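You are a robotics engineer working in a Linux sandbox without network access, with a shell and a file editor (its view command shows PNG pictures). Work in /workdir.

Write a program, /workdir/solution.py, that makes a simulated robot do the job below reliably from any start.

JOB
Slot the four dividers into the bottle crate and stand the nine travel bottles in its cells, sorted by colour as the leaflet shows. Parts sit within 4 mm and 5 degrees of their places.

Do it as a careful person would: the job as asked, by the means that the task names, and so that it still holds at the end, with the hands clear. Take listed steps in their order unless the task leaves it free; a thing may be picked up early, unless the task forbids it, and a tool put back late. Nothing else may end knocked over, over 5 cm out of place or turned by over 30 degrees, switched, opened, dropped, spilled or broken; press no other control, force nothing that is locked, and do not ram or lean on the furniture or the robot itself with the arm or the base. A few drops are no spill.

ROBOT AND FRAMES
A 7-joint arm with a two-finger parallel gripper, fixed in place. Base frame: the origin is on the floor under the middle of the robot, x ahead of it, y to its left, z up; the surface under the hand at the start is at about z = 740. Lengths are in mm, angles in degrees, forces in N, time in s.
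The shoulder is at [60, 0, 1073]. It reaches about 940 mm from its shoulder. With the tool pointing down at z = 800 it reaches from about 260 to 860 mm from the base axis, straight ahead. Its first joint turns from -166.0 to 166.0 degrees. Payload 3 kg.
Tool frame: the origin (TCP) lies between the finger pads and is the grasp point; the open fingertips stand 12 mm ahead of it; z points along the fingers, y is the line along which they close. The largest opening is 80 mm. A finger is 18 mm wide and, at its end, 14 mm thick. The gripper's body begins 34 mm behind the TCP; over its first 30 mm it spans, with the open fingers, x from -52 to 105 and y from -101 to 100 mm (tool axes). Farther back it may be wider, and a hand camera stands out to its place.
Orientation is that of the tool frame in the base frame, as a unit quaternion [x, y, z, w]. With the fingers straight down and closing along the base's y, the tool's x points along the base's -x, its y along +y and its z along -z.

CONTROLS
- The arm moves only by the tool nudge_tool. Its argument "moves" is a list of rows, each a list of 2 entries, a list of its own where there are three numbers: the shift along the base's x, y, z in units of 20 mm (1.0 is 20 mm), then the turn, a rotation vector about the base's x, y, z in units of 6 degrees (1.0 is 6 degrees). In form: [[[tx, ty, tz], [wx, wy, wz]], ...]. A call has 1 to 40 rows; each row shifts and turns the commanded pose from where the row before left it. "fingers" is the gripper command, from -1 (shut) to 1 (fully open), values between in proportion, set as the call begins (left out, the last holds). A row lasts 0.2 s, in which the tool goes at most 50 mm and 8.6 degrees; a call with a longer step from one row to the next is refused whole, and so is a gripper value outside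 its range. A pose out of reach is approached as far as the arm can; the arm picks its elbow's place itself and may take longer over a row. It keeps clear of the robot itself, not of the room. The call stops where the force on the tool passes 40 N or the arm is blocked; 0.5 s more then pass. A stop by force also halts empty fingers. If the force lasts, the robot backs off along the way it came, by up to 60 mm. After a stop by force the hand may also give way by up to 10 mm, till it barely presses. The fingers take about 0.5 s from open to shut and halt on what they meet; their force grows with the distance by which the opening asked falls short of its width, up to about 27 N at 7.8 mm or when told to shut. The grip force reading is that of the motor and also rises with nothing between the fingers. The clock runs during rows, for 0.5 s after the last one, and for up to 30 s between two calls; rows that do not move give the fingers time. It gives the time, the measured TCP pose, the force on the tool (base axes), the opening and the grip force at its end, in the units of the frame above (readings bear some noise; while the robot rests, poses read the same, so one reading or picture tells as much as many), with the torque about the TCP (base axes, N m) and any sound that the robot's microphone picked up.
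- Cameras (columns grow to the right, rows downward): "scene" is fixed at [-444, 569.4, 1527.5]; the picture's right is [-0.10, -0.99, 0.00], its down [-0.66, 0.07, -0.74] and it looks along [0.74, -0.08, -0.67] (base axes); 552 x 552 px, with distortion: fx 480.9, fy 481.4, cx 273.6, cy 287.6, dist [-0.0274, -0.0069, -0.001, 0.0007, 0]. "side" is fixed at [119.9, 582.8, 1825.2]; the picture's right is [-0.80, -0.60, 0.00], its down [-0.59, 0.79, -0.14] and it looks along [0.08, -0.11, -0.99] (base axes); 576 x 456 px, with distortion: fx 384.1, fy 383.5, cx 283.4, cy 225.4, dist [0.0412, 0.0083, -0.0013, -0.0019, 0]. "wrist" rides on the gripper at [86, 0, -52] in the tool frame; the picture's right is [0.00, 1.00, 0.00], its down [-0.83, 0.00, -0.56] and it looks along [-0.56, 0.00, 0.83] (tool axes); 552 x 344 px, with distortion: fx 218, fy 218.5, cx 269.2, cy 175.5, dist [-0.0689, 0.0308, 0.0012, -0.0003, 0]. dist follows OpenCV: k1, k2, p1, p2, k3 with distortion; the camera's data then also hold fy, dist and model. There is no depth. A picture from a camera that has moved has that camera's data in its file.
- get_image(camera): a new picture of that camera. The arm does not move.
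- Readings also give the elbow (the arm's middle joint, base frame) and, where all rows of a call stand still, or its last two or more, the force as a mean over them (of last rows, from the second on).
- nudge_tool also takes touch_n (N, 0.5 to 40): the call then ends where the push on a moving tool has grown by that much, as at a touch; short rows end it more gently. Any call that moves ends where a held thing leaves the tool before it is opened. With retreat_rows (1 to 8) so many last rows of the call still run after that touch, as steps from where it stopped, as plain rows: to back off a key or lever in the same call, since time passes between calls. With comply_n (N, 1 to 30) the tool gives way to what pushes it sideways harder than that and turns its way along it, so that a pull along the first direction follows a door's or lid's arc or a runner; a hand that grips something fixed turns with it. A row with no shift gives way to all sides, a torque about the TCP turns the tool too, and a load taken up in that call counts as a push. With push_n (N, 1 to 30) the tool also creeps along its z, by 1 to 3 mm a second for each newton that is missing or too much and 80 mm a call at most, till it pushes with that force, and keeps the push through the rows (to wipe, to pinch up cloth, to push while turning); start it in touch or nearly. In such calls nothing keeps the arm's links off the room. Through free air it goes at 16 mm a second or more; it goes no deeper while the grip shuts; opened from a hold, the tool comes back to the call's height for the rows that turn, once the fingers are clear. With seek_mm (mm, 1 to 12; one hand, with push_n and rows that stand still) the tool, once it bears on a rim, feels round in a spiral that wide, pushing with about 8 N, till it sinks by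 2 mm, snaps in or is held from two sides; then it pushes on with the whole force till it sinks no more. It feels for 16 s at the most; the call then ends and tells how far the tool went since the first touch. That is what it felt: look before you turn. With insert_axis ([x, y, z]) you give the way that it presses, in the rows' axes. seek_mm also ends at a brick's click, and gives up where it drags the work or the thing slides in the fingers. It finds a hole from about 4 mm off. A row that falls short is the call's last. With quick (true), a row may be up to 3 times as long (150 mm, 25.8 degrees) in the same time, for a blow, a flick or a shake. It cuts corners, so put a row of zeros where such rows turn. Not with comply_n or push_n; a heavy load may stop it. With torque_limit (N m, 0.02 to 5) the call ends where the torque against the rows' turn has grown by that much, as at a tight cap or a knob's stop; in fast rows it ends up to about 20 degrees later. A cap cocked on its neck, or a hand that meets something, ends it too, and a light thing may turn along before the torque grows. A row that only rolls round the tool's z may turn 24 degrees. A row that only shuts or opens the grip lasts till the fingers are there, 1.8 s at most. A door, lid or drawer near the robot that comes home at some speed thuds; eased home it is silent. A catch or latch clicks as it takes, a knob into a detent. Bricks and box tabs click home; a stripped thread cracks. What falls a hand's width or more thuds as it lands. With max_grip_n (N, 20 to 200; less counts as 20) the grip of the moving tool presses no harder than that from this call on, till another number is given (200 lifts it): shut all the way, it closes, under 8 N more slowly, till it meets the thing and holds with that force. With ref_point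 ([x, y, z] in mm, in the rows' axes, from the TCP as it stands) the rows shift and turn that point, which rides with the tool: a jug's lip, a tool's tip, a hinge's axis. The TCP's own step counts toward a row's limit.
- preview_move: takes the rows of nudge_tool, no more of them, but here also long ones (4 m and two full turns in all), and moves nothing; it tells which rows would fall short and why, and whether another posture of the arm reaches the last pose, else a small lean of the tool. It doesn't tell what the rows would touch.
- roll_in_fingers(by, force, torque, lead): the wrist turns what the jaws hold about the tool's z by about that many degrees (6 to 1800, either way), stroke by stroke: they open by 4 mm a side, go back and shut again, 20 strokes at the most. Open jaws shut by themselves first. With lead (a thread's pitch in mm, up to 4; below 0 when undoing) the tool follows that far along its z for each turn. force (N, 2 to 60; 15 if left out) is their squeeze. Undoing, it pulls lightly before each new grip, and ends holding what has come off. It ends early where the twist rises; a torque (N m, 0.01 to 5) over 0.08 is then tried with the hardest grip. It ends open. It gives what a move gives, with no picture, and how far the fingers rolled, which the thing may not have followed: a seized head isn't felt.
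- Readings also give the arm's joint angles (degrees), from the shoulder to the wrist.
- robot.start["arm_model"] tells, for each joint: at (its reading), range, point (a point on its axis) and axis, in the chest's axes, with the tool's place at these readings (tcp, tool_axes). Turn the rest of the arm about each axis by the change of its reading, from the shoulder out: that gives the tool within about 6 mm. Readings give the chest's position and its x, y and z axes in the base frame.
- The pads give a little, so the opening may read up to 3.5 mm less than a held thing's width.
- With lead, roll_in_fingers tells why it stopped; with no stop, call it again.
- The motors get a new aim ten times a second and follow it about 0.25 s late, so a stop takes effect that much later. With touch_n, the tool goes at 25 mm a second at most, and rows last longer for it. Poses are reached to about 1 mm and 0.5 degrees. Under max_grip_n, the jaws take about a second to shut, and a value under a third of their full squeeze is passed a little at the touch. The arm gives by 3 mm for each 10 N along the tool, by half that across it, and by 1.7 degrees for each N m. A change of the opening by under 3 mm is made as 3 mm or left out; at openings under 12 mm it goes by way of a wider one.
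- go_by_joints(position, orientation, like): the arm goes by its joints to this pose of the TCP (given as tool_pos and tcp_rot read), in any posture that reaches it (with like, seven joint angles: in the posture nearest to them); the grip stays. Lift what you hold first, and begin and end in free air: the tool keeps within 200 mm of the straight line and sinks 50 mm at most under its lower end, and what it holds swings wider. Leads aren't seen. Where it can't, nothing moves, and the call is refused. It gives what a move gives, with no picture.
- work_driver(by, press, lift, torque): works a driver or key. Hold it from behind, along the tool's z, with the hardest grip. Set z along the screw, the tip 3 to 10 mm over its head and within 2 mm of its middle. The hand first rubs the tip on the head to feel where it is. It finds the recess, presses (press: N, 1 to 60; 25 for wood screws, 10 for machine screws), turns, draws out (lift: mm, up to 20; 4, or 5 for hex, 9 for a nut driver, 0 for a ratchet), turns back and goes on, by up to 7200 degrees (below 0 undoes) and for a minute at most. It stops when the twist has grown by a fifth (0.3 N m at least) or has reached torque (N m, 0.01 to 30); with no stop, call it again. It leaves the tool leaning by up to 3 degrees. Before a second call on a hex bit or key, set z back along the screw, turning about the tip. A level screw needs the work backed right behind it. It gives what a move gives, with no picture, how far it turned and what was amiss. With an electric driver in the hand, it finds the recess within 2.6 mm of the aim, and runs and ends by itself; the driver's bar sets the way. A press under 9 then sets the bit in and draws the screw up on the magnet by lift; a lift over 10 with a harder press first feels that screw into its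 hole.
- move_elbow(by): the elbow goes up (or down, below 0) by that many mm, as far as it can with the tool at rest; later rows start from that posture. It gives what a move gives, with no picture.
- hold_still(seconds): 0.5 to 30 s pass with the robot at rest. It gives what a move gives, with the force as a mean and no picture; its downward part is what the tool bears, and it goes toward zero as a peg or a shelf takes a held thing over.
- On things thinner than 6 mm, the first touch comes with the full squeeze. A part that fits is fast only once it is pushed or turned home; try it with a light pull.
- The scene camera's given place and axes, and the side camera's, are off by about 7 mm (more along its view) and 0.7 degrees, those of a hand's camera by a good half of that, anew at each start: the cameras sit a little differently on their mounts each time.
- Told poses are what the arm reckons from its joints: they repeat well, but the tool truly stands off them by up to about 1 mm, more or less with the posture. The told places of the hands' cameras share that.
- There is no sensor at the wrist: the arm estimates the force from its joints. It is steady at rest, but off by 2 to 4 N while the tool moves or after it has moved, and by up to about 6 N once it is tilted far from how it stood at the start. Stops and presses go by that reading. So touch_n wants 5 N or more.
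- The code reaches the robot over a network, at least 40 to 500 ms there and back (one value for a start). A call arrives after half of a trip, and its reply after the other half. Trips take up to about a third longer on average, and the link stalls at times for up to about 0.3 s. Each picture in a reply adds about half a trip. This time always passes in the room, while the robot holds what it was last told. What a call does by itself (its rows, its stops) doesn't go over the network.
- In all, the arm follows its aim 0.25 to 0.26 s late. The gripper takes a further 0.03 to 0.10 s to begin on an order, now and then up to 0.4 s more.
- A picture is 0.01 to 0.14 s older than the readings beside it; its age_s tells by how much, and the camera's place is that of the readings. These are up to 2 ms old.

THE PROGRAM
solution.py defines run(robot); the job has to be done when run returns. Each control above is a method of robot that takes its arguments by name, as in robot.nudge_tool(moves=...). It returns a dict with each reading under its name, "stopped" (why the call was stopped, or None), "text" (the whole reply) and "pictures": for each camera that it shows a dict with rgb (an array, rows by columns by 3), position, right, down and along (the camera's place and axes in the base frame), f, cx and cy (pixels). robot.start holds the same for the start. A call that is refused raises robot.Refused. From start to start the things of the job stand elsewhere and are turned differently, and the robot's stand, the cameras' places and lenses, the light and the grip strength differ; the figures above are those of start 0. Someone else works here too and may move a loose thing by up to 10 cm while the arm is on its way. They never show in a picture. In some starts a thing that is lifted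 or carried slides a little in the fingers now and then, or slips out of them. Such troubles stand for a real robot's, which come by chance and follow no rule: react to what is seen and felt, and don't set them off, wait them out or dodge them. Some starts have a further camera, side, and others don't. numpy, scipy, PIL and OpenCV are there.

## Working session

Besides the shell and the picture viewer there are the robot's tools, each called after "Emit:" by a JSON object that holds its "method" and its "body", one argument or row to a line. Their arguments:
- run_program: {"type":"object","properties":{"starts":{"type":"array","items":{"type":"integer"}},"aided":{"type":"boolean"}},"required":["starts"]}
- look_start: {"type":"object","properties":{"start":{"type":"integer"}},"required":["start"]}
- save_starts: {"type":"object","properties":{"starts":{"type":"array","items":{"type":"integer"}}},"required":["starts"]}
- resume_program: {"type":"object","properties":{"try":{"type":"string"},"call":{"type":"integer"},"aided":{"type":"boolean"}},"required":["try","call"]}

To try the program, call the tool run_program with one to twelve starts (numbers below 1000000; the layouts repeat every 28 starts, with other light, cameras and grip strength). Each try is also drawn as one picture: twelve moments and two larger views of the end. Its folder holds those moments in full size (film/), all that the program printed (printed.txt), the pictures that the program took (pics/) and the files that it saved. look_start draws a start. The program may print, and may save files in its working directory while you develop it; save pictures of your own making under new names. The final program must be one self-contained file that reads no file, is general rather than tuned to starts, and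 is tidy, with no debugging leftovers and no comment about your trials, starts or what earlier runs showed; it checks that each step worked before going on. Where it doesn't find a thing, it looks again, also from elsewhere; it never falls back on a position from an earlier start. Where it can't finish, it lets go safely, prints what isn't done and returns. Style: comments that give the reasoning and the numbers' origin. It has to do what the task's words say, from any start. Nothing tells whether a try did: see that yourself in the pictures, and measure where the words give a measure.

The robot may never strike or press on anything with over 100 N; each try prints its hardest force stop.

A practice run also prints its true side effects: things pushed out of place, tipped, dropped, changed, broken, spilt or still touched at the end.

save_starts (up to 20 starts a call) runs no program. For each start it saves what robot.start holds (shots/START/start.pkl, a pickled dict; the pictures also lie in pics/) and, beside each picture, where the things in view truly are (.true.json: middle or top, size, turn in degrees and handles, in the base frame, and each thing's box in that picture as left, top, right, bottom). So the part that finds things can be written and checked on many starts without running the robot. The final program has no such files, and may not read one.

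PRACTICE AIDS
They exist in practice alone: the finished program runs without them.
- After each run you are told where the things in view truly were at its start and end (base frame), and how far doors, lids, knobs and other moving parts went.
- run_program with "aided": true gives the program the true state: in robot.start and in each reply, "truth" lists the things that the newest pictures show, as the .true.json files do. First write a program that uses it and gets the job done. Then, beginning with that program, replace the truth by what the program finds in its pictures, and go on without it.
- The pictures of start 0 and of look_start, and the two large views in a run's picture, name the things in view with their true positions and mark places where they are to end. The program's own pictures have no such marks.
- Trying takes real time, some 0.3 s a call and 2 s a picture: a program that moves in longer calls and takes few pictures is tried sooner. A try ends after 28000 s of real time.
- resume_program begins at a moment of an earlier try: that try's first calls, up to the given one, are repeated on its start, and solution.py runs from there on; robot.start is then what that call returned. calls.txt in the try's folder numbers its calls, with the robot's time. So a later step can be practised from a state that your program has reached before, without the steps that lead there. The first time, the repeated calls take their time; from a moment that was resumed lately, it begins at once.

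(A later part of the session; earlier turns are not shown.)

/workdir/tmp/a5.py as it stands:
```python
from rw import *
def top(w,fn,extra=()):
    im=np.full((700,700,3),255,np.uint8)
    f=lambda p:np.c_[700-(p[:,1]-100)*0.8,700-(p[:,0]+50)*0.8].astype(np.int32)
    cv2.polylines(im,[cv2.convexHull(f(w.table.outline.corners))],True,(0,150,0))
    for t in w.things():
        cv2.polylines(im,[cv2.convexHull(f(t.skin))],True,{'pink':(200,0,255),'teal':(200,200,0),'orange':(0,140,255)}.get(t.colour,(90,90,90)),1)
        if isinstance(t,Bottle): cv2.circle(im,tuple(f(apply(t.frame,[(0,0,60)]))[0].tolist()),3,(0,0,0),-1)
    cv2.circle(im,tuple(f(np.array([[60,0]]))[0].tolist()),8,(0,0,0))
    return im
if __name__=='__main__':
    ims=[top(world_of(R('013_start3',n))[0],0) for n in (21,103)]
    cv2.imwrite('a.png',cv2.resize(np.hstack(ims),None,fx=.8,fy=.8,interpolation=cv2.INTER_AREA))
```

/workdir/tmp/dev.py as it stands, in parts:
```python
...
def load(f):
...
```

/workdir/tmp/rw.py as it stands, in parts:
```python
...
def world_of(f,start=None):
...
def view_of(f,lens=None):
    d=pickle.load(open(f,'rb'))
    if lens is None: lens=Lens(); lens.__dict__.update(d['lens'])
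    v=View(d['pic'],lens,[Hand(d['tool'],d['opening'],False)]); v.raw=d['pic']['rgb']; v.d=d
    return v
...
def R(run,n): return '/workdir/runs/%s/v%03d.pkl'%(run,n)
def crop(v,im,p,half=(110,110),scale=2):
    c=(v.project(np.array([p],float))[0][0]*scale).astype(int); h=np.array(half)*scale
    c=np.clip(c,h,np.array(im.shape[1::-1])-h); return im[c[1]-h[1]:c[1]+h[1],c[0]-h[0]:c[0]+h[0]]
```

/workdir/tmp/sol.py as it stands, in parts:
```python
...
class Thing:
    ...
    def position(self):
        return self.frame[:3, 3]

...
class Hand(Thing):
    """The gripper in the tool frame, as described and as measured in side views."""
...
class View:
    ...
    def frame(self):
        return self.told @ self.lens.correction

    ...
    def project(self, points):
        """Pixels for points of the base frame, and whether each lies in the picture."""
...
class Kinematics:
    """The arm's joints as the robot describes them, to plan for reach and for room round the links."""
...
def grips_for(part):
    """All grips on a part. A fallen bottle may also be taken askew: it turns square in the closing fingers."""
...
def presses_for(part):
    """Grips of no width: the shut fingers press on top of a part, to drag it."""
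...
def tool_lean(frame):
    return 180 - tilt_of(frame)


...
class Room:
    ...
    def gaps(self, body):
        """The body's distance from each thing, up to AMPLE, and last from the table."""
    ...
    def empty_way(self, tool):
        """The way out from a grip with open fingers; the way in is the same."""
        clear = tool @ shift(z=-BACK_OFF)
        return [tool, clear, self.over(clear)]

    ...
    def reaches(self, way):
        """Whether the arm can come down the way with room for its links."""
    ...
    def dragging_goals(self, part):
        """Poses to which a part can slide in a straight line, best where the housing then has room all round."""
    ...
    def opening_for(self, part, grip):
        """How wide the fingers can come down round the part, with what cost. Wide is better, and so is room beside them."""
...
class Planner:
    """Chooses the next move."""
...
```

Emit:
{"method": "run_program", "body": {
  "starts": [122,135,44,76,35,74],
  "aided": true
}}

```text
start 122: the program ran to its end; ended at 1254 s after 669 calls; force stops 0; side effects: none; picture: runs/016_start122/film.png
truly, at the start (base frame, mm): long divider middle [130.0, 708.0, 783.0], turned -44.0 degrees; short divider middle [43.0, 617.0, 783.0], turned -44.0 degrees; long divider middle [116.0, 636.0, 783.0], turned -44.0 degrees; short divider middle [29.0, 544.0, 783.0], turned -44.0 degrees; pink travel bottle middle [489.0, 203.0, 814.0], turned 134.0 degrees; pink travel bottle middle [331.0, 187.0, 814.0], turned 91.0 degrees; pink travel bottle middle [564.0, 226.0, 814.0], turned -122.0 degrees; teal travel bottle middle [486.0, 288.0, 814.0], turned 60.0 degrees; teal travel bottle middle [583.0, 117.0, 814.0], turned 62.0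 degrees; teal travel bottle middle [426.0, 115.0, 814.0], turned -47.0 degrees; orange travel bottle middle [492.0, 78.0, 814.0], turned 110.0 degrees; orange travel bottle middle [584.0, 311.0, 806.0], turned -64.0 degrees; orange travel bottle middle [413.0, 204.0, 814.0], turned -29.0 degrees; bottle crate middle [286.0, 385.0, 767.0], turned -45.0 degrees; leaflet middle [584.0, 550.0, 873.0], turned -54.0 degrees; parts board middle [491.0, 180.0, 744.0], turned -45.0 degrees
truly, at the end (base frame, mm): long divider middle [300.0, 400.0, 784.0], turned 135.0 degrees; short divider middle [308.0, 364.0, 784.0], turned -135.0 degrees; long divider middle [271.0, 372.0, 784.0], turned 135.0 degrees; short divider middle [264.0, 407.0, 784.0], turned -135.0 degrees; pink travel bottle middle [243.0, 429.0, 815.0], turned -45.0 degrees; pink travel bottle middle [272.0, 458.0, 815.0], turned 131.0 degrees; pink travel bottle middle [215.0, 400.0, 815.0], turned -46.0 degrees; teal travel bottle middle [288.0, 387.0, 815.0], turned -47.0 degrees; teal travel bottle middle [315.0, 414.0, 815.0], turned -46.0 degrees; teal travel bottle middle [257.0, 358.0, 815.0], turned -43.0 degrees; orange travel bottle middle [358.0, 371.0, 815.0], turned -44.0 degrees; orange travel bottle middle [301.0, 314.0, 815.0], turned 136.0 degrees; orange travel bottle middle [330.0, 343.0, 815.0], turned 134.0 degrees; bottle crate middle [286.0, 385.0, 767.0], turned -45.0 degrees; leaflet middle [584.0, 550.0, 873.0], turned -54.0 degrees; parts board middle [78.0, 625.0, 751.0], turned -43.0 degrees

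start 135: the program ran to its end; ended at 1203 s after 694 calls; force stops 0; side effects: none; picture: runs/016_start135/film.png
truly, at the start (base frame, mm): long divider middle [527.0, 427.0, 783.0], turned -77.0 degrees; short divider middle [404.0, 398.0, 783.0], turned -77.0 degrees; long divider middle [476.0, 374.0, 783.0], turned -77.0 degrees; short divider middle [353.0, 345.0, 783.0], turned -77.0 degrees; pink travel bottle middle [458.0, -206.0, 814.0], turned -94.0 degrees; pink travel bottle middle [324.0, -132.0, 814.0], turned -88.0 degrees; pink travel bottle middle [472.0, -321.0, 814.0], turned -105.0 degrees; teal travel bottle middle [531.0, -136.0, 814.0], turned -95.0 degrees; teal travel bottle middle [407.0, -294.0, 814.0], turned 147.0 degrees; teal travel bottle middle [346.0, -223.0, 814.0], turned -93.0 degrees; orange travel bottle middle [324.0, -315.0, 814.0], turned -137.0 degrees; orange travel bottle middle [558.0, -244.0, 814.0], turned -34.0 degrees; orange travel bottle middle [439.0, -136.0, 814.0], turned -99.0 degrees; parts board middle [440.0, 386.0, 751.0], turned -77.0 degrees; bottle crate middle [425.0, 70.0, 767.0], turned -90.0 degrees
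truly, at the end (base frame, mm): long divider middle [445.0, 70.0, 784.0], turned 90.0 degrees; short divider middle [425.0, 101.0, 784.0], turned -180.0 degrees; long divider middle [406.0, 70.0, 784.0], turned 90.0 degrees; short divider middle [425.0, 40.0, 784.0], turned -180.0 degrees; pink travel bottle middle [385.0, 132.0, 815.0], turned -88.0 degrees; pink travel bottle middle [466.0, 131.0, 815.0], turned -90.0 degrees; pink travel bottle middle [423.0, 131.0, 815.0], turned 91.0 degrees; teal travel bottle middle [425.0, 72.0, 815.0], turned 89.0 degrees; teal travel bottle middle [385.0, 69.0, 815.0], turned -90.0 degrees; teal travel bottle middle [466.0, 70.0, 815.0], turned 90.0 degrees; orange travel bottle middle [465.0, 10.0, 815.0], turned 89.0 degrees; orange travel bottle middle [385.0, 10.0, 815.0], turned -90.0 degrees; orange travel bottle middle [426.0, 9.0, 815.0], turned -89.0 degrees; bottle crate middle [425.0, 70.0, 767.0], turned -90.0 degrees; leaflet middle [762.0, -35.0, 873.0], turned -88.0 degrees; parts board middle [437.0, 386.0, 751.0], turned -76.0 degrees

start 44: the program ran to its end; ended at 1553 s after 713 calls; force stops 0; side effects: none; picture: runs/016_start44/film.png
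truly, at the start (base frame, mm): long divider middle [72.0, 816.0, 783.0], turned -28.0 degrees; short divider middle [14.0, 704.0, 783.0], turned -28.0 degrees; long divider middle [79.0, 743.0, 783.0], turned -28.0 degrees; short divider middle [21.0, 630.0, 783.0], turned -28.0 degrees; pink travel bottle middle [491.0, 251.0, 814.0], turned -39.0 degrees; pink travel bottle middle [374.0, 282.0, 814.0], turned 155.0 degrees; pink travel bottle middle [705.0, 321.0, 755.0], turned -39.0 degrees; teal travel bottle middle [488.0, 566.0, 755.0], turned -46.0 degrees; teal travel bottle middle [595.0, 228.0, 814.0], turned -97.0 degrees; teal travel bottle middle [440.0, 205.0, 814.0], turned 151.0 degrees; orange travel bottle middle [506.0, 155.0, 814.0], turned -14.0 degrees; orange travel bottle middle [628.0, 461.0, 755.0], turned -51.0 degrees; orange travel bottle middle [381.0, 384.0, 797.0], turned -132.0 degrees; bottle crate middle [286.0, 456.0, 767.0], turned -45.0 degrees; parts board middle [46.0, 723.0, 751.0], turned -28.0 degrees
truly, at the end (base frame, mm): long divider middle [301.0, 471.0, 784.0], turned -45.0 degrees; short divider middle [265.0, 479.0, 784.0], turned -135.0 degrees; long divider middle [272.0, 443.0, 784.0], turned -45.0 degrees; short divider middle [307.0, 435.0, 784.0], turned -135.0 degrees; pink travel bottle middle [214.0, 472.0, 815.0], turned 135.0 degrees; pink travel bottle middle [271.0, 529.0, 815.0], turned 135.0 degrees; pink travel bottle middle [242.0, 499.0, 815.0], turned 136.0 degrees; teal travel bottle middle [258.0, 428.0, 815.0], turned -44.0 degrees; teal travel bottle middle [316.0, 486.0, 815.0], turned 135.0 degrees; teal travel bottle middle [285.0, 458.0, 815.0], turned -46.0 degrees; orange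 travel bottle middle [301.0, 387.0, 815.0], turned 135.0 degrees; orange travel bottle middle [330.0, 414.0, 815.0], turned 134.0 degrees; orange travel bottle middle [357.0, 442.0, 815.0], turned -46.0 degrees; bottle crate middle [286.0, 457.0, 767.0], turned -45.0 degrees; leaflet middle [483.0, 770.0, 873.0], turned -34.0 degrees; parts board middle [491.0, 251.0, 744.0], turned -45.0 degrees

start 76: the program ran to its end; ended at 1098 s after 548 calls; force stops 0; side effects: none; picture: runs/016_start76/film.png
truly, at the start (base frame, mm): long divider middle [123.0, 795.0, 783.0], turned -60.0 degrees; short divider middle [13.0, 732.0, 783.0], turned -60.0 degrees; long divider middle [89.0, 729.0, 783.0], turned -60.0 degrees; short divider middle [-21.0, 667.0, 783.0], turned -60.0 degrees; pink travel bottle middle [497.0, 260.0, 814.0], turned 166.0 degrees; pink travel bottle middle [307.0, 305.0, 755.0], turned -97.0 degrees; pink travel bottle middle [631.0, 325.0, 814.0], turned 103.0 degrees; teal travel bottle middle [404.0, 395.0, 792.0], turned -123.0 degrees; teal travel bottle middle [628.0, 254.0, 814.0], turned 152.0 degrees; teal travel bottle middle [443.0, 202.0, 814.0], turned 16.0 degrees; orange travel bottle middle [532.0, 186.0, 814.0], turned 152.0 degrees; orange travel bottle middle [564.0, 358.0, 814.0], turned 70.0 degrees; orange travel bottle middle [432.0, 321.0, 814.0], turned -1.0 degrees; parts board middle [537.0, 273.0, 744.0], turned -33.0 degrees
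truly, at the end (base frame, mm): long divider middle [300.0, 471.0, 784.0], turned -45.0 degrees; short divider middle [308.0, 435.0, 784.0], turned -134.0 degrees; long divider middle [272.0, 442.0, 784.0], turned -45.0 degrees; short divider middle [265.0, 478.0, 784.0], turned -135.0 degrees; pink travel bottle middle [271.0, 530.0, 815.0], turned 137.0 degrees; pink travel bottle middle [307.0, 305.0, 755.0], turned -97.0 degrees; pink travel bottle middle [214.0, 471.0, 815.0], turned 137.0 degrees; teal travel bottle middle [259.0, 429.0, 815.0], turned 137.0 degrees; teal travel bottle middle [286.0, 457.0, 815.0], turned -45.0 degrees; teal travel bottle middle [313.0, 484.0, 815.0], turned -47.0 degrees; orange travel bottle middle [300.0, 385.0, 815.0], turned -46.0 degrees; orange travel bottle middle [356.0, 442.0, 815.0], turned -47.0 degrees; orange travel bottle middle [330.0, 414.0, 815.0], turned -44.0 degrees; parts board middle [45.0, 727.0, 751.0], turned -60.0 degrees; bottle crate middle [286.0, 457.0, 767.0], turned -45.0 degrees

start 35: the program ran to its end; ended at 1007 s after 654 calls; force stops 0; side effects: none; picture: runs/016_start35/film.png
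truly, at the start (base frame, mm): long divider middle [590.0, 450.0, 783.0], turned -97.0 degrees; short divider middle [464.0, 466.0, 783.0], turned -97.0 degrees; long divider middle [523.0, 418.0, 783.0], turned -97.0 degrees; short divider middle [398.0, 434.0, 783.0], turned -97.0 degrees; pink travel bottle middle [488.0, -224.0, 814.0], turned -68.0 degrees; pink travel bottle middle [403.0, -129.0, 814.0], turned 34.0 degrees; pink travel bottle middle [653.0, -525.0, 755.0], turned 77.0 degrees; teal travel bottle middle [578.0, 16.0, 755.0], turned -5.0 degrees; teal travel bottle middle [474.0, -324.0, 814.0], turned -61.0 degrees; teal travel bottle middle [383.0, -254.0, 814.0], turned 164.0 degrees; orange travel bottle middle [375.0, -326.0, 814.0], turned -59.0 degrees; orange travel bottle middle [567.0, -220.0, 814.0], turned -99.0 degrees; orange travel bottle middle [508.0, -98.0, 814.0], turned 110.0 degrees; parts board middle [493.0, 442.0, 751.0], turned -97.0 degrees; bottle crate middle [475.0, 70.0, 767.0], turned -90.0 degrees
truly, at the end (base frame, mm): long divider middle [455.0, 77.0, 774.0], turned 93.0 degrees; short divider middle [464.0, 466.0, 783.0], turned -97.0 degrees; long divider middle [496.0, 70.0, 784.0], turned 90.0 degrees; short divider middle [398.0, 434.0, 783.0], turned -97.0 degrees; pink travel bottle middle [488.0, -224.0, 814.0], turned -68.0 degrees; pink travel bottle middle [403.0, -129.0, 814.0], turned 34.0 degrees; pink travel bottle middle [653.0, -525.0, 755.0], turned 77.0 degrees; teal travel bottle middle [640.0, 180.0, 806.0], turned -28.0 degrees; teal travel bottle middle [474.0, -324.0, 814.0], turned -61.0 degrees; teal travel bottle middle [383.0, -254.0, 814.0], turned 164.0 degrees; orange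 travel bottle middle [375.0, -326.0, 814.0], turned -59.0 degrees; orange travel bottle middle [567.0, -220.0, 814.0], turned -99.0 degrees; orange travel bottle middle [508.0, -98.0, 814.0], turned 110.0 degrees; parts board middle [493.0, 442.0, 751.0], turned -97.0 degrees

start 74: the program ran to its end; ended at 1785 s after 883 calls; force stops 0; side effects: none; picture: runs/016_start74/film.png
truly, at the start (base frame, mm): long divider middle [153.0, 788.0, 783.0], turned -43.0 degrees; short divider middle [67.0, 695.0, 783.0], turned -43.0 degrees; long divider middle [140.0, 715.0, 783.0], turned -43.0 degrees; short divider middle [54.0, 623.0, 783.0], turned -43.0 degrees; pink travel bottle middle [485.0, 313.0, 814.0], turned -42.0 degrees; pink travel bottle middle [249.0, 361.0, 755.0], turned 34.0 degrees; pink travel bottle middle [575.0, 452.0, 806.0], turned 149.0 degrees; teal travel bottle middle [464.0, 575.0, 755.0], turned -126.0 degrees; teal travel bottle middle [544.0, 247.0, 814.0], turned -57.0 degrees; teal travel bottle middle [447.0, 262.0, 814.0], turned 142.0 degrees; orange travel bottle middle [501.0, 187.0, 814.0], turned 30.0 degrees; orange travel bottle middle [574.0, 335.0, 814.0], turned -141.0 degrees; orange travel bottle middle [426.0, 378.0, 814.0], turned -57.0 degrees; parts board middle [485.0, 313.0, 744.0], turned -48.0 degrees; bottle crate middle [286.0, 527.0, 767.0], turned -45.0 degrees
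truly, at the end (base frame, mm): long divider middle [300.0, 542.0, 784.0], turned -45.0 degrees; short divider middle [307.0, 507.0, 784.0], turned -135.0 degrees; long divider middle [272.0, 513.0, 784.0], turned -45.0 degrees; short divider middle [264.0, 549.0, 784.0], turned -135.0 degrees; pink travel bottle middle [214.0, 544.0, 815.0], turned 135.0 degrees; pink travel bottle middle [242.0, 570.0, 815.0], turned 135.0 degrees; pink travel bottle middle [271.0, 599.0, 815.0], turned -42.0 degrees; teal travel bottle middle [287.0, 528.0, 815.0], turned -46.0 degrees; teal travel bottle middle [315.0, 557.0, 815.0], turned -42.0 degrees; teal travel bottle middle [259.0, 499.0, 815.0], turned 136.0 degrees; orange travel bottle middle [357.0, 513.0, 815.0], turned -45.0 degrees; orange travel bottle middle [329.0, 484.0, 815.0], turned -44.0 degrees; orange travel bottle middle [298.0, 455.0, 815.0], turned 132.0 degrees; bottle crate middle [286.0, 528.0, 767.0], turned -45.0 degrees; leaflet middle [475.0, 790.0, 873.0], turned -45.0 degrees; parts board middle [99.0, 700.0, 751.0], turned -43.0 degrees
```

```bash
cd /workdir; python3 tmp/sm.py 016
```

```text
016_start122 <v17> l1 
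     c72[the long divider does not sit in its place.] <v36> l-1 
     c126[the long divider does not sit in its place.] <v56> s1 s-1 ! p1 p-1 p0 t1 t-1 !!go 
     c313[the part slipped out of the fingers.] <v108 t91> o* t_(t90) 
     c369!! stopped in row 6: the held thing left the tool [] 
     c369[the part slipped out of the fingers.] <v127 t91> t_(t91) ! t-1 !!go 
     c428[the part slipped out of the fingers.] <v146 t91t69> t*(t68) t-1 t_(t91) t_(t90) t*(t91) t0x slid(c568 1,0,r-0,-4) o1 o-1 o0x END 630s | off 1.9 yaw 3.3
016_start135 <v23> l1 l-1 s1 ! s-1 p1 p-1 p0 slid(c236 -0,6,r1,0) t1 slid(c261 -1,15,r1,-1) t-1 t0x o1 o-1 
     c359!! stopped in row 3: the held thing left the tool [] 
     c359[the part slipped out of the fingers.] <v118 o91> o~(t91) ! ! <v138 o92> o_(t91) o-1 
     c480[the crate GONE.] <v164 o91> 
     c543[the crate GONE.] <v183 o91> o_(t90) o*(t90) o0x END 644s | off 1.8 yaw 1.6
016_start35 <v20 p91t91> t~(t90) ! <v37 p91t91> t_(t90) t*(t90) l1 
     c151!! stopped in row 3: the held thing left the tool [] 
     c151[the part slipped out of the fingers.] <v95{'long': 1} p91> l1 ! ! NOMOVE <v156{'long': 1} p91> NOMOVE <v201{'long': 1} p91> NOMOVE <v246{'long': 1} p91> NOMOVE <v291{'long': 1} p91> 
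     c654[Not in place: long divider, short divider, short divider, pink bottle,] END 669s 
016_start44 <v17 p91t91o91o43> o*(t43) t_(t90) t*(t91) 
     c94[a teal bottle GONE.] <v41 p91o91t91> t_(t90) ! t*(t91) l1 l-1 s1 s-1 slid(c252 3,5,r-1,0) ! ! ! p1 p-1 p_(t90) p_(t93) 
     c364!! stopped in row 4: the held thing left the tool [] 
     c364[the part slipped out of the fingers.] <v120 o91p91> p_(t90) p*(t89) 
     c421!! stopped in row 6: the held thing left the tool [] 
     c421[the part slipped out of the fingers.] <v139 o91p91> p_(t90) p*(t89) p0 slid(c500 -1,8,r1,0) t1 t-1 t0x o1 o-1 o_(t90) o*(t90) o0x END 671s | off 1.6 yaw 1.0
016_start74 <v17 p91t91> p_(t90) t~(t91) ! <v36 p91t91> t_(t91) 
     c117!! stopped in row 6: the held thing left the tool [] 
     c117[the part slipped out of the fingers.] <v51 p90t91> l1 l-1 slid(c180 2,7,r-0,0) ! ! ! ! s1 s-1 p1 p-1 slid(c312 -2,6,r-0,1) o* p_(t90) p*(t90) p0 t1 t-1 t_(t91) 
     c476[the teal bottle has not stayed where it was put.] <v154 t91> t_(t90) t*(t90) 
     c532!! stopped in row 5: the held thing left the tool [] 
     c532[the part slipped out of the fingers.] <v173 t91> t_(t90) t*(t90) t0x o1 
     c635!! stopped in row 6: the held thing left the tool [] 
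     c635[the part slipped out of the fingers.] <v203 o91> o_(t90) o1 !!go 
     c693[the part slipped out of the fingers.] <v222 o91o90> o_(t90) o1 o_(t90) o*(t89) o-1 o*(t90) o0x END 803s | off 2.2 yaw 3.0
016_start76 <v29 p91t51> t*(t51) l1 l-1 
     c123[the long divider GONE.] <v56 p92> l-1 
     c179[the long divider does not sit in its place.] <v77 p93> s1 s-1 p1 p-1 NOMOVE <v114 p93> NOMOVE <v126 p92> t1 t-1 t0 o1 o-1 o0x NOMOVE <v174 p92> NOMOVE <v186 p93> 
     c548[Not in place: pink bottle] END 707s | off 1.9 yaw 2.9
```

```bash
cd /workdir/tmp; grep -n "c14[0-9] \|c15[0-9] " ../runs/016_start35/trace.txt | cut -c1-200; cat > a10.py <<'E'
from rw import *
run='016_start35'
ims=[]
for n in range(46,96):
    d=pickle.load(open(R(run,n),'rb'))
    T=[t for t in d['truth'] if 'long' in t['name']]
    if n in (50,51,52,53,54,60,94): print(n,T)
w,d=world_of(R(run,94))
best=[]
for n in range(54,95):
    v=view_of(R(run,n)); p,ok=v.project(w.crate.position[None])
    if ok[0]: best.append((np.linalg.norm(v.eye-w.crate.position),n))
best.sort()
for _,n in best[:6]:
    v=view_of(R(run,n)); im=cv2.resize(v.raw[:,:,::-1],None,fx=2,fy=2,interpolation=cv2.INTER_CUBIC); ims.append(crop(v,im,w.crate.position,(85,85)))
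cv2.imwrite('a.png',np.vstack([np.hstack(ims[:3]),np.hstack(ims[3:])]))
E
python3 a10.py
```

```text
30: 154  258 c142    fit v48 0.95 d [-0.7  0.2  0.  -0.3 -0.  -0. ] long@[590.2 451.1 782.2] tilt0.3 err[ 1.1 -0.1 -0.8] yaw-0.2 ttilt0
31: 154  258 c142    fit v48 0.96 d [-0.  -0.   0.  -0.2  0.  -0. ] long@[590.3 451.1 782.2] tilt0.5 err[ 1.1 -0.2 -0.8] yaw-0.2 ttilt0
32: 156  264 c145    grip 2.5 [-0.5 -0.5  1.8]
33: 161  272 c149    held v49 0.99/1 d [ 1.6  0.2 -0.1 -0.  -0.   0.6] long@[ 495.3   71.7 1046.8] tilt0.1 err[-0.7  0.3 -1.2] yaw-0.2 ttilt0
34: 161  272 c149    fit v49 1.00 d [ 0.2 -0.4 -0.  -0.  -0.  -0.4] crate@[474.5  70.4 766.1] tilt0.0 err[-0.4 -0.5 -0.9] yaw-0.5 ttilt0
35: 166  278 c151    ! nudge_tool stopped in row 3: the held thing left the tool [] [494.4, 83.3, 948.4] [0.0, 0.7, 1.7] [0.05, 0.06, 0.11] 0.0
36: 166  278 c151 PRINT Looking again: the part slipped out of the fingers.
37: 166  278 c151 survey from v50
50 [{'name': 'long divider', 'centre': [464.0, 81.0, 775.0], 'size': [188.0, 3.0, 70.0], 'yaw': 93.0, 'tilt': 91, 'foot_top_z': [749.0, 800.0]}, {'name': 'long divider', 'centre': [523.0, 418.0, 783.0], 'size': [188.0, 3.0, 70.0], 'yaw': -97.0, 'tilt': 0, 'foot_top_z': [748.0, 818.0]}]
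51 [{'name': 'long divider', 'centre': [464.0, 81.0, 775.0], 'size': [188.0, 3.0, 70.0], 'yaw': 93.0, 'tilt': 91, 'foot_top_z': [749.0, 800.0]}, {'name': 'long divider', 'centre': [523.0, 418.0, 783.0], 'size': [188.0, 3.0, 70.0], 'yaw': -97.0, 'tilt': 0, 'foot_top_z': [748.0, 818.0]}]
52 [{'name': 'long divider', 'centre': [464.0, 81.0, 775.0], 'size': [188.0, 3.0, 70.0], 'yaw': 93.0, 'tilt': 91, 'foot_top_z': [749.0, 800.0]}, {'name': 'long divider', 'centre': [523.0, 418.0, 783.0], 'size': [188.0, 3.0, 70.0], 'yaw': -97.0, 'tilt': 0, 'foot_top_z': [748.0, 818.0]}]
53 [{'name': 'long divider', 'centre': [464.0, 81.0, 775.0], 'size': [188.0, 3.0, 70.0], 'yaw': 93.0, 'tilt': 91, 'foot_top_z': [749.0, 800.0]}, {'name': 'long divider', 'centre': [523.0, 418.0, 783.0], 'size': [188.0, 3.0, 70.0], 'yaw': -97.0, 'tilt': 0, 'foot_top_z': [748.0, 818.0]}]
54 [{'name': 'long divider', 'centre': [464.0, 81.0, 775.0], 'size': [188.0, 3.0, 70.0], 'yaw': 93.0, 'tilt': 91, 'foot_top_z': [749.0, 800.0]}, {'name': 'long divider', 'centre': [523.0, 418.0, 783.0], 'size': [188.0, 3.0, 70.0], 'yaw': -97.0, 'tilt': 0, 'foot_top_z': [748.0, 818.0]}]
60 [{'name': 'long divider', 'centre': [464.0, 81.0, 775.0], 'size': [188.0, 3.0, 70.0], 'yaw': 93.0, 'tilt': 91, 'foot_top_z': [749.0, 800.0]}, {'name': 'long divider', 'centre': [523.0, 418.0, 783.0], 'size': [188.0, 3.0, 70.0], 'yaw': -97.0, 'tilt': 0, 'foot_top_z': [748.0, 818.0]}]
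94 [{'name': 'long divider', 'centre': [464.0, 81.0, 775.0], 'size': [188.0, 3.0, 70.0], 'yaw': 93.0, 'tilt': 91, 'foot_top_z': [749.0, 800.0]}, {'name': 'long divider', 'centre': [523.0, 418.0, 783.0], 'size': [188.0, 3.0, 70.0], 'yaw': -97.0, 'tilt': 0, 'foot_top_z': [748.0, 818.0]}]
```

View /workdir/tmp/a.png

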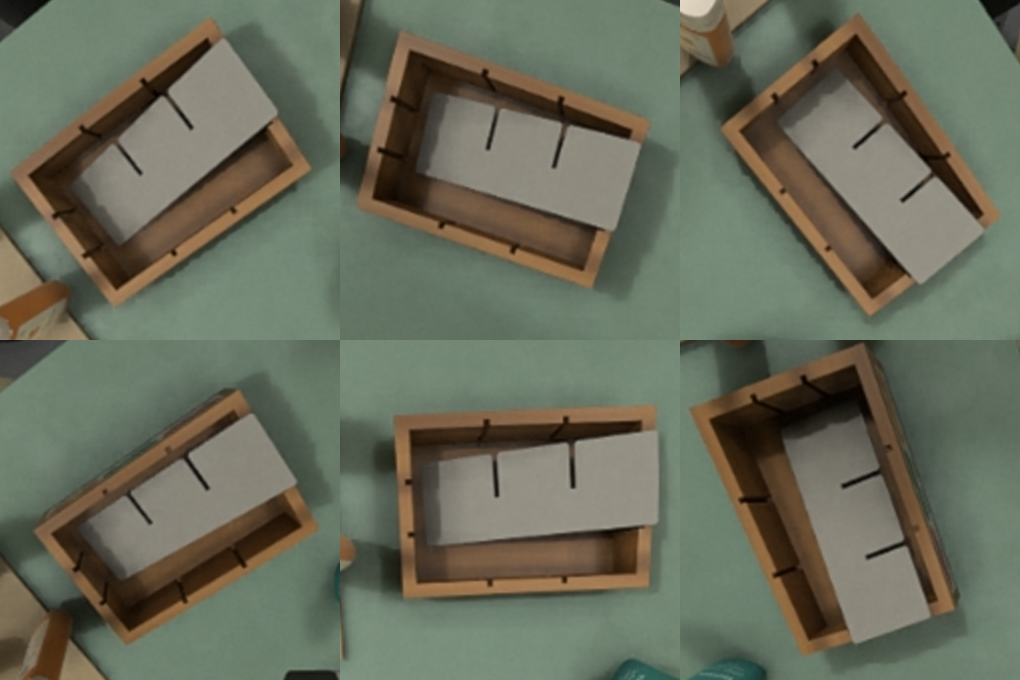

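```bash
cd /workdir; grep -B6 -A1 "held thing left" runs/016_start122/trace.txt runs/016_start74/trace.txt runs/016_start135/trace.txt runs/016_start44/trace.txt | grep -v " fit \|PRINT\|^--" | cut -d- -f2- | cut -c1-210
```

```text
 282  524 c301 MOVE ('teal', -1) teal [487. 289. 814.] tilt 0 grip [ 0.  0. 44.] w 30 open 48 lean 0/0 -> ('teal', -1) [259. 357. 816.] tilt 0 d0
 288  545 c310    grip 28.2 [0.3 2.1 0.7]
1.7, 0.4, 0.0] [0.06, -0.26, 0.02] 0.0
 342  636 c359 MOVE ('teal', -1) teal [457. 218. 761.] tilt 90 grip [0. 5. 1.] w 52 open 70 lean 0/0 -> None [760. 240. 756.] tilt 89 d1
 349  661 c368    grip 49.8 [-0.9  2.3  1.4]
1.6, 1.5, 0.3] [-0.24, -0.17, -0.08] 0.0
 410  756 c416 MOVE ('teal', -1) teal [428. 115. 814.] tilt 0 grip [ 0.  0. 44.] w 30 open 48 lean 0/0 -> ('teal', -1) [258. 357. 816.] tilt 0 d0
 416  776 c425    grip 28.2 [ 0.6 -0.2  1.7]
2.5, 0.3, 0.6] [0.01, -0.34, 0.13] 0.0
 149  234 c111    grip 49.3 [ 1.6 -1.4  1.6]
 150  236 c112    shortcut None
0.2, 2.2, 3.2] [-0.39, -0.24, 0.24] 0.0
 508 1059 c530    grip 49.0 [0.5 0.3 2.1]
 508 1061 c531    shortcut 27
0.7, 1.3] [0.13, -0.14, 0.0] 0.0
 590 1253 c624 MOVE ('orange', 1) orange [573. 335. 815.] tilt 0 grip [ 0.  0. 44.] w 30 open 48 lean 0/0 -> ('orange', 1) [357. 513. 816.] tilt 0 d0
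 595 1271 c633    grip 28.1 [1.8 1.8 3.7]
0.28, -0.05, 0.17] 0.0
 645 1362 c681 MOVE ('orange', 1) orange [426. 378. 815.] tilt 0 grip [ 0.  0. 44.] w 30 open 48 lean 0/0 -> ('orange', 1) [357. 513. 816.] tilt 0 d0
 651 1380 c690    grip 28.1 [ 2.5 -0.6  3.8]
0.28, 0.05, -0.07] 0.0
 333  636 c348 MOVE ('orange', -1) orange [ 438. -135.  814.] tilt 0 grip [ 0.  0. 44.] w 30 open 48 lean 30/30 -> ('orange', -1) [384.   8. 815.] tilt 0 d0
 339  660 c357    grip 28.3 [ 0.3 -1.   2.2]
136.1, 979.2] [1.0, 1.2, 1.0] [-0.01, 0.13, 0.02] 0.0
 366  780 c362    grip 49.8 [-0.9  1.   2.1]
 367  782 c363    shortcut 2
0.7, 0.3, -0.1] [0.11, -0.09, 0.09] 0.0
 419  896 c419    grip 49.0 [ 0.5 -0.4  2. ]
 420  899 c420    shortcut 12
1.5, 2.2] [0.17, 0.28, 0.14] 0.0
```

```bash
cd /workdir; grep -h "held thing left\|go_by_joints " runs/01[36]_start*/trace.txt | sed 's/the held thing left the tool/LEFT/' | cut -c1-150; sed -n '308,314p' runs/016_start122/calls.txt;  sed -n '423,429p' runs/016_start122/calls.txt; sed -n '688,694p' runs/016_start74/calls.txt
```

```text
 244  461 c265    ! go_by_joints LEFT [] [467.6, -56.7, 1060.1] [-0.6, 2.7, 2.5] [-0.19, -0.24, -0.08] 0.0
 485  798 c512    ! nudge_tool stopped in row 38: LEFT [] [738.1, 191.2, 890.5] [1.1, -1.7, -2.1] [-0.09, -0.31, -0.37] 0.0
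 587 1014 c620    ! nudge_tool stopped in row 6: LEFT [] [66.2, 554.3, 842.9] [2.4, 1.5, -0.7] [-0.21, 0.15, -0.59] 0.0
 715 1335 c777    ! nudge_tool stopped in row 10: LEFT [] [621.1, 54.0, 819.8] [1.1, 0.1, -0.6] [-0.56, -0.38, -0.45] 0.0
 756 1441 c831    ! nudge_tool stopped in row 15: LEFT [] [653.5, 113.6, 883.5] [2.2, 1.0, -1.6] [-0.43, -0.14, -0.16] 0.0
 291  551 c313    ! go_by_joints LEFT [] [403.3, 331.3, 1065.0] [-1.7, 0.4, 0.0] [0.06, -0.26, 0.02] 0.0
 349  663 c369    ! nudge_tool stopped in row 6: LEFT [] [457.1, 217.1, 793.5] [-1.6, 1.5, 0.3] [-0.24, -0.17, -0.08] 0.0
 419  783 c428    ! go_by_joints LEFT [] [363.3, 257.1, 1061.1] [-2.5, 0.3, 0.6] [0.01, -0.34, 0.13] 0.0
 340  663 c359    ! nudge_tool stopped in row 3: LEFT [] [437.4, -136.1, 979.2] [1.0, 1.2, 1.0] [-0.01, 0.13, 0.02] 0.0
 166  278 c151    ! nudge_tool stopped in row 3: LEFT [] [494.4, 83.3, 948.4] [0.0, 0.7, 1.7] [0.05, 0.06, 0.11] 0.0
 367  784 c364    ! nudge_tool stopped in row 4: LEFT [] [719.0, 341.3, 802.1] [-0.7, 0.3, -0.1] [0.11, -0.09, 0.09] 0.0
 420  900 c421    ! nudge_tool stopped in row 6: LEFT [] [687.6, 360.0, 847.9] [0.7, -1.5, 2.2] [0.17, 0.28, 0.14] 0.0
 160  254 c117    ! nudge_tool stopped in row 6: LEFT [] [721.0, 378.6, 821.9] [-0.2, 2.2, 3.2] [-0.39, -0.24, 0.24] 0.0
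 509 1063 c532    ! nudge_tool stopped in row 5: LEFT [] [563.4, 131.1, 846.7] [1.4, -0.7, 1.3] [0.13, -0.14, 0.0] 0.0
 598 1275 c635    ! nudge_tool stopped in row 6: LEFT [] [573.0, 334.8, 1061.2] [1.1, 1.8, 2.5] [-0.28, -0.05, 0.17] 0.0
 653 1386 c693    ! go_by_joints LEFT [] [422.4, 387.1, 1062.0] [1.7, 2.3, 2.5] [-0.28, 0.05, -0.07] 0.0
308 540.6 s nudge_tool
309 543.7 s nudge_tool
310 545.1 s nudge_tool
311 547.0 s nudge_tool
312 548.8 s nudge_tool
313 551.0 s go_by_joints
314 552.7 s nudge_tool
423 772.0 s nudge_tool
424 775.0 s nudge_tool
425 776.5 s nudge_tool
426 778.3 s nudge_tool
427 780.2 s nudge_tool
428 783.9 s go_by_joints
429 785.5 s nudge_tool
688 1376.1 s nudge_tool
689 1379.3 s nudge_tool
690 1380.8 s nudge_tool
691 1382.7 s nudge_tool
692 1384.7 s nudge_tool
693 1386.4 s go_by_joints
694 1388.1 s nudge_tool
```

```bash
cd /workdir/tmp; cat > a11.py <<'E'
from a5 import *
ims=[top(world_of(R('016_start76',n))[0],0) for n in (30,115)]
cv2.imwrite('a.png',cv2.resize(np.hstack(ims),None,fx=.7,fy=.7,interpolation=cv2.INTER_AREA))
w,d=world_of(R('016_start76',115)); st=pickle.load(open('/workdir/shots/20/start.pkl','rb')); K=Kinematics(st); P=Planner(K,w)
b=[p for p in w.loose if not p.stands][0]; print(b.frame, [t for t in d['truth'] if 'pink' in t['name']])
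room=P.room(b); print('gaps',[(type(t).__name__,round(g,1)) for t,g in zip(room.things,room.gaps(b)) if g<25])
print('presses',sum(room.opening_for(b,g)[0]==0 for g in presses_for(b)),'goals',len(room.dragging_goals(b)))
G=[g for g in grips_for(b) if tool_lean(b.frame@g.frame)<52]; print(len(G),sum(np.isfinite(room.opening_for(b,g)[0]) for g in G))
print('hand ok',sum(np.all(room.gaps(Hand(b.frame@g.frame,g.width+9))>=2) for g in G),'reach ok',sum(room.reaches(room.empty_way(b.frame@g.frame)) for g in G))
E
python3 a11.py; grep -B8 "PRINT.*\(long divider\|crate is no\|teal bottle is no\|not stayed\)" ../runs/016_start{76,122,135,44,74}/trace.txt | grep -v "held\|^--" | cut -d/ -f3- | sed 's/trace.txt//' | cut -c1-175
```

```text
[[ -0.12  -0.05  -0.99 306.98]
 [ -0.99  -0.03   0.13 304.15]
 [ -0.03   1.    -0.05 754.8 ]
 [  0.     0.     0.     1.  ]] [{'name': 'pink travel bottle', 'centre': [271.0, 530.0, 815.0], 'size': [52.0, 30.0, 133.0], 'yaw': 137.0, 'tilt': 0, 'foot_top_z': [749.0, 882.0]}, {'name': 'pink travel bottle', 'centre': [307.0, 305.0, 755.0], 'size': [52.0, 30.0, 133.0], 'yaw': -97.0, 'tilt': 90, 'foot_top_z': [739.0, 770.0]}, {'name': 'pink travel bottle', 'centre': [214.0, 471.0, 815.0], 'size': [52.0, 30.0, 133.0], 'yaw': 137.0, 'tilt': 0, 'foot_top_z': [749.0, 882.0]}]
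gaps [('Crate', np.float64(6.1)), ('Board', np.float64(12.5))]
presses 23 goals 0
465 0
hand ok 0 reach ok 273
016_start76/- 144  208 c111    fit v39 1.00 d [-0.1 -0.   0.  -0.  -0.  -0.1] crate@[285.8 456.4 766.8] tilt0.0 err[ 0.3 -0.5 -0.2] yaw0.1 ttilt0
016_start76/- 145  209 c113    fit v40 1.00 d [ 0.1 -0.   0.  -0.  -0.   0. ] crate@[285.8 456.4 766.8] tilt0.0 err[ 0.3 -0.6 -0.2] yaw0.1 ttilt0
016_start76/- 149  220 c120    fit v42 0.93 d [ 0.3  0.1  2.5  1.3 -0.5  0.1] long@[298.8 470.5 786.4] tilt1.4 err[0.5 1.3 2.3] yaw0.2 ttilt0
016_start76/- 149  220 c120    fit v42 1.00 d [-0.1  0.1  0.  -0.  -0.  -0. ] crate@[285.8 456.5 766.8] tilt0.0 err[ 0.3 -0.5 -0.2] yaw0.1 ttilt0
016_start76/- 155  220 c120 MOVE ('long', -1) long [ 97. 715. 818.] tilt 0 grip [-15.   0. -22.] w 3 open 21 lean 0/0 -> ('long', -1) [272. 442. 819.] tilt 0 d0
016_start76/- 158  230 c123    fit v43 0.67 d [-1.6  0.7  0.  -0.9 -0.  -0.1] long@[ 97.7 713.6 782.8] tilt0.9 err[-17.7   0.   -0.2] yaw-0.4 ttilt0
016_start76/- 158  230 c123    fit v43 0.67 d [-0.   0.1 -0.  -0.  -0.  -0.4] long@[ 97.6 713.6 782.8] tilt0.9 err[-17.7  -0.   -0.2] yaw-0.8 ttilt0
016_start76/: 158  230 c123 PRINT Looking again: the long divider is no longer where it was.
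016_start76/- 211  315 c166    fit v59 0.99 d [0.4 0.3 0.  0.  0.  0. ] crate@[286.3 456.4 766.8] tilt0.0 err[ 0.7 -0.2 -0.2] yaw0.1 ttilt0
016_start76/- 212  317 c168    fit v60 0.98 d [-0.3 -0.4  0.   0.   0.  -0. ] crate@[285.8 456.3 766.8] tilt0.0 err[ 0.4 -0.6 -0.2] yaw0.1 ttilt0
016_start76/- 213  318 c170    fit v61 0.99 d [-0.   0.4  0.   0.   0.   0. ] crate@[286.1 456.6 766.8] tilt0.0 err[ 0.3 -0.2 -0.2] yaw0.1 ttilt0
016_start76/- 214  320 c172    fit v62 0.98 d [ 0.1 -0.2  0.   0.   0.   0. ] crate@[286.  456.4 766.8] tilt0.0 err[ 0.5 -0.4 -0.2] yaw0.1 ttilt0
016_start76/- 218  330 c179    fit v64 0.94 d [-0.3  0.4  4.5  1.2 -0.7 -0.1] long@[270.8 441.5 788.3] tilt1.4 err[0.5 1.2 4.3] yaw-0.1 ttilt0
016_start76/: 218  330 c179 PRINT Looking again: the long divider does not sit in its place.
016_start122/-  62   92 c55    grip 2.6 [ 0.2 -0.2  0.2]
016_start122/-  69  101 c59    fit v19 1.00 d [ 0.3 -0.2 -0.   0.   0.  -0. ] crate@[286.8 385.  766.6] tilt0.0 err[ 0.6  0.6 -0.4] yaw0.1 ttilt0
016_start122/-  75  112 c63    fit v20 0.98 d [-0.5  0.5  0.  -0.   0.   0. ] crate@[286.8 385.7 766.6] tilt0.0 err[ 0.   1.  -0.4] yaw0.1 ttilt0
016_start122/-  77  113 c65    fit v21 0.99 d [ 0.  -0.3  0.  -0.  -0.  -0. ] crate@[286.6 385.5 766.6] tilt0.0 err[ 0.1  0.8 -0.4] yaw0.1 ttilt0
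016_start122/-  81  123 c72    fit v23 0.92 d [ 1.3  0.4  5.1  0.1 -0.7 -0.1] long@[302.5 398.3 788.7] tilt0.7 err[1.6 0.6 4.7] yaw0.0 ttilt0
016_start122/:  81  123 c72 PRINT Looking again: the long divider does not sit in its place.
016_start122/- 119  185 c111    fit v38 1.00 d [ 0.1 -0.1 -0.   0.   0.   0.1] crate@[286.6 385.1 766.6] tilt0.0 err[ 0.4  0.5 -0.4] yaw0.1 ttilt0
016_start122/- 126  196 c115    fit v39 0.95 d [-0.5  1.   0.   0.   0.   0.1] crate@[286.9 386.2 766.6] tilt0.0 err[-0.2  1.5 -0.4] yaw0.2 ttilt0
016_start122/- 128  198 c117    fit v40 0.98 d [ 0.1 -0.4  0.   0.   0.  -0. ] crate@[286.7 385.8 766.6] tilt0.0 err[-0.1  1.  -0.4] yaw0.2 ttilt0
016_start122/- 129  199 c119    fit v41 0.99 d [ 0.3 -0.2  0.   0.   0.  -0.1] crate@[286.8 385.5 766.6] tilt0.0 err[ 0.2  0.9 -0.4] yaw0.1 ttilt0
016_start122/- 135  209 c126    fit v43 0.82 d [ 0.3  0.5  4.1 -0.3 -0.4  0.1] long@[273.2 370.7 787.7] tilt0.5 err[1.  0.6 3.7] yaw0.2 ttilt0
016_start122/: 135  209 c126 PRINT Looking again: the long divider does not sit in its place.
016_start135/- 466  846 c467 MOVE ('orange', -1) orange [ 558. -243.  814.] tilt 0 grip [ 0.  0. 44.] w 30 open 48 lean 30/30 -> ('orange', -1) [383.   9. 815.] tilt 0 d0
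016_start135/- 469  855 c470    fit v143 0.88 d [ 1.3  1.3 -0.1 -0.   0.1  2.4] orange@[ 556.  -243.2  813.8] tilt0.1 err[ 2.1  0.4 -0.2] yaw-0.0 ttilt0
016_start135/- 469  855 c470    fit v143 0.88 d [ 0.  -0.  -0.1 -0.   0.   0. ] orange@[ 556.  -243.1  813.7] tilt0.1 err[ 2.1  0.4 -0.3] yaw0.0 ttilt0
016_start135/- 471  863 c473    fit v144 0.79 d [ 0.1  0.5 -0.3 -0.4  0.1 -0.7] orange@[ 555.7 -243.5  813.6] tilt0.4 err[ 2.2  0.9 -0.4] yaw-0.7 ttilt0
016_start135/- 471  863 c473    fit v144 0.94 d [-0.5  0.   0.  -0.1  0.2  0.2] orange@[ 556.  -243.8  813.6] tilt0.6 err[ 1.7  0.9 -0.4] yaw-0.6 ttilt0
016_start135/- 472  869 c476    grip 28.3 [ 2.7 -0.8  3. ]
016_start135/- 477  875 c480    fit v145 0.00 d [ 0.  0.  0. -0. -0.  0.] crate@[423.6  70.1 766.4] tilt0.0 err[-0.1 -1.4 -0.6] yaw-0.3 ttilt0
016_start135/: 477  875 c480 PRINT Looking again: the crate is no longer where it was.
016_start135/- 477  875 c480 survey from v146
016_start135/- 516  940 c540 surveyed to v164 {} [-60. -38. -16.   6.  28.  50.] table 739.4 boards 2 True [('orange', 91)]
016_start135/- 520  949 c543    fit v164 0.00 d [-0.  0.  0.  0. -0.  0.] crate@[423.1  70.2 766.4] tilt0.0 err[-0.2 -1.9 -0.6] yaw-0.2 ttilt0
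016_start135/: 520  949 c543 PRINT Looking again: the crate is no longer where it was.
016_start44/- 110  158 c73    fit v23 0.79 d [-0.6 -0.4 -0.2  0.4 -0.  -0.1] teal@[486.8 566.6 753.4] tilt91.4 err[ 1.3 -1.7 -0.4] yaw0.2 ttilt90
016_start44/- 110  158 c73    fit v23 0.85 d [-0.1 -0.7  0.5  0.3 -0.  -0.1] teal@[487.1 566.9 752.7] tilt91.7 err[ 1.2 -2.3  0.1] yaw0.1 ttilt90
016_start44/- 111  165 c76    grip 49.8 [-0.5  0.   0.2]
016_start44/- 112  167 c77    shortcut 21
016_start44/- 126  197 c88    fit v26 0.81 d [-0.1  0.2  0.2  1.9 -0.1  0.1] teal@[539.7 520.  754.3] tilt91.9 err[-1.  -0.7 -0. ] yaw0.2 ttilt90
016_start44/- 126  197 c88 MOVE ('long', 1) teal [540. 520. 754.] tilt 91 grip [ 0.  4. 38.] w 52 open 61 lean 46/45 -> None [480. 520. 807.] tilt 0 d1
016_start44/- 128  202 c91    fit v27 0.80 d [-0.2 -0.  -0.8 -0.  -0.4  0. ] teal@[540.4 520.5 754.3] tilt91.9 err[-1.3 -0.8 -0.8] yaw-0.2 ttilt90
016_start44/- 128  202 c91    fit v27 0.80 d [-0.  -0.   0.  -0.   0.2 -0. ] teal@[540.4 520.5 754.2] tilt91.9 err[-1.3 -0.8 -0.8] yaw-0.1 ttilt90
016_start44/: 132  216 c94 PRINT Looking again: a teal bottle is no longer where it was.
016_start74/- 451  907 c456 MOVE ('teal', 0) teal [738. 407. 755.] tilt 91 grip [0. 5. 1.] w 52 open 70 lean 4/0 -> None [600. 120. 757.] tilt 89 d1
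016_start74/- 453  913 c459    fit v137 0.81 d [ 0.1  0.1 -0.1  0.1 -0.  -0. ] teal@[737.8 406.8 754.7] tilt91.2 err[-0.3 -0.3 -0.7] yaw-0.3 ttilt90
016_start74/- 453  913 c459    fit v137 0.81 d [ 0.   0.1  0.   0.1  0.  -0. ] teal@[737.8 406.7 754.8] tilt91.3 err[-0.3 -0.2 -0.7] yaw-0.3 ttilt90
016_start74/- 456  924 c462    fit v138 0.44 d [ 3.9 -0.1 -0.2 -0.1 -1.5  0. ] teal@[741.7 406.9 754.9] tilt91.3 err[-1.1  1.5 66.2] yaw-1.8 ttilt90
016_start74/- 456  924 c462    fit v138 0.32 d [ 0.2  0.  -0.1  0.1  0.3  0. ] teal@[741.8 407.  754.9] tilt91.3 err[-1.3  1.5 66.1] yaw-1.5 ttilt90
016_start74/- 457  930 c465    grip 47.2 [2.8 1.6 3.7]
016_start74/- 458  933 c466    shortcut None
016_start74/- 468  959 c476    fit v141 0.29 d [-1.2  0.6 -2.  -0.  -0.3 -0.2] teal@[602.2 120.5 755.7] tilt90.0 err[ 0.3  0.6 64.8] yaw0.2 ttilt90
016_start74/: 468  959 c476 PRINT Looking again: the teal bottle has not stayed where it was put.
```

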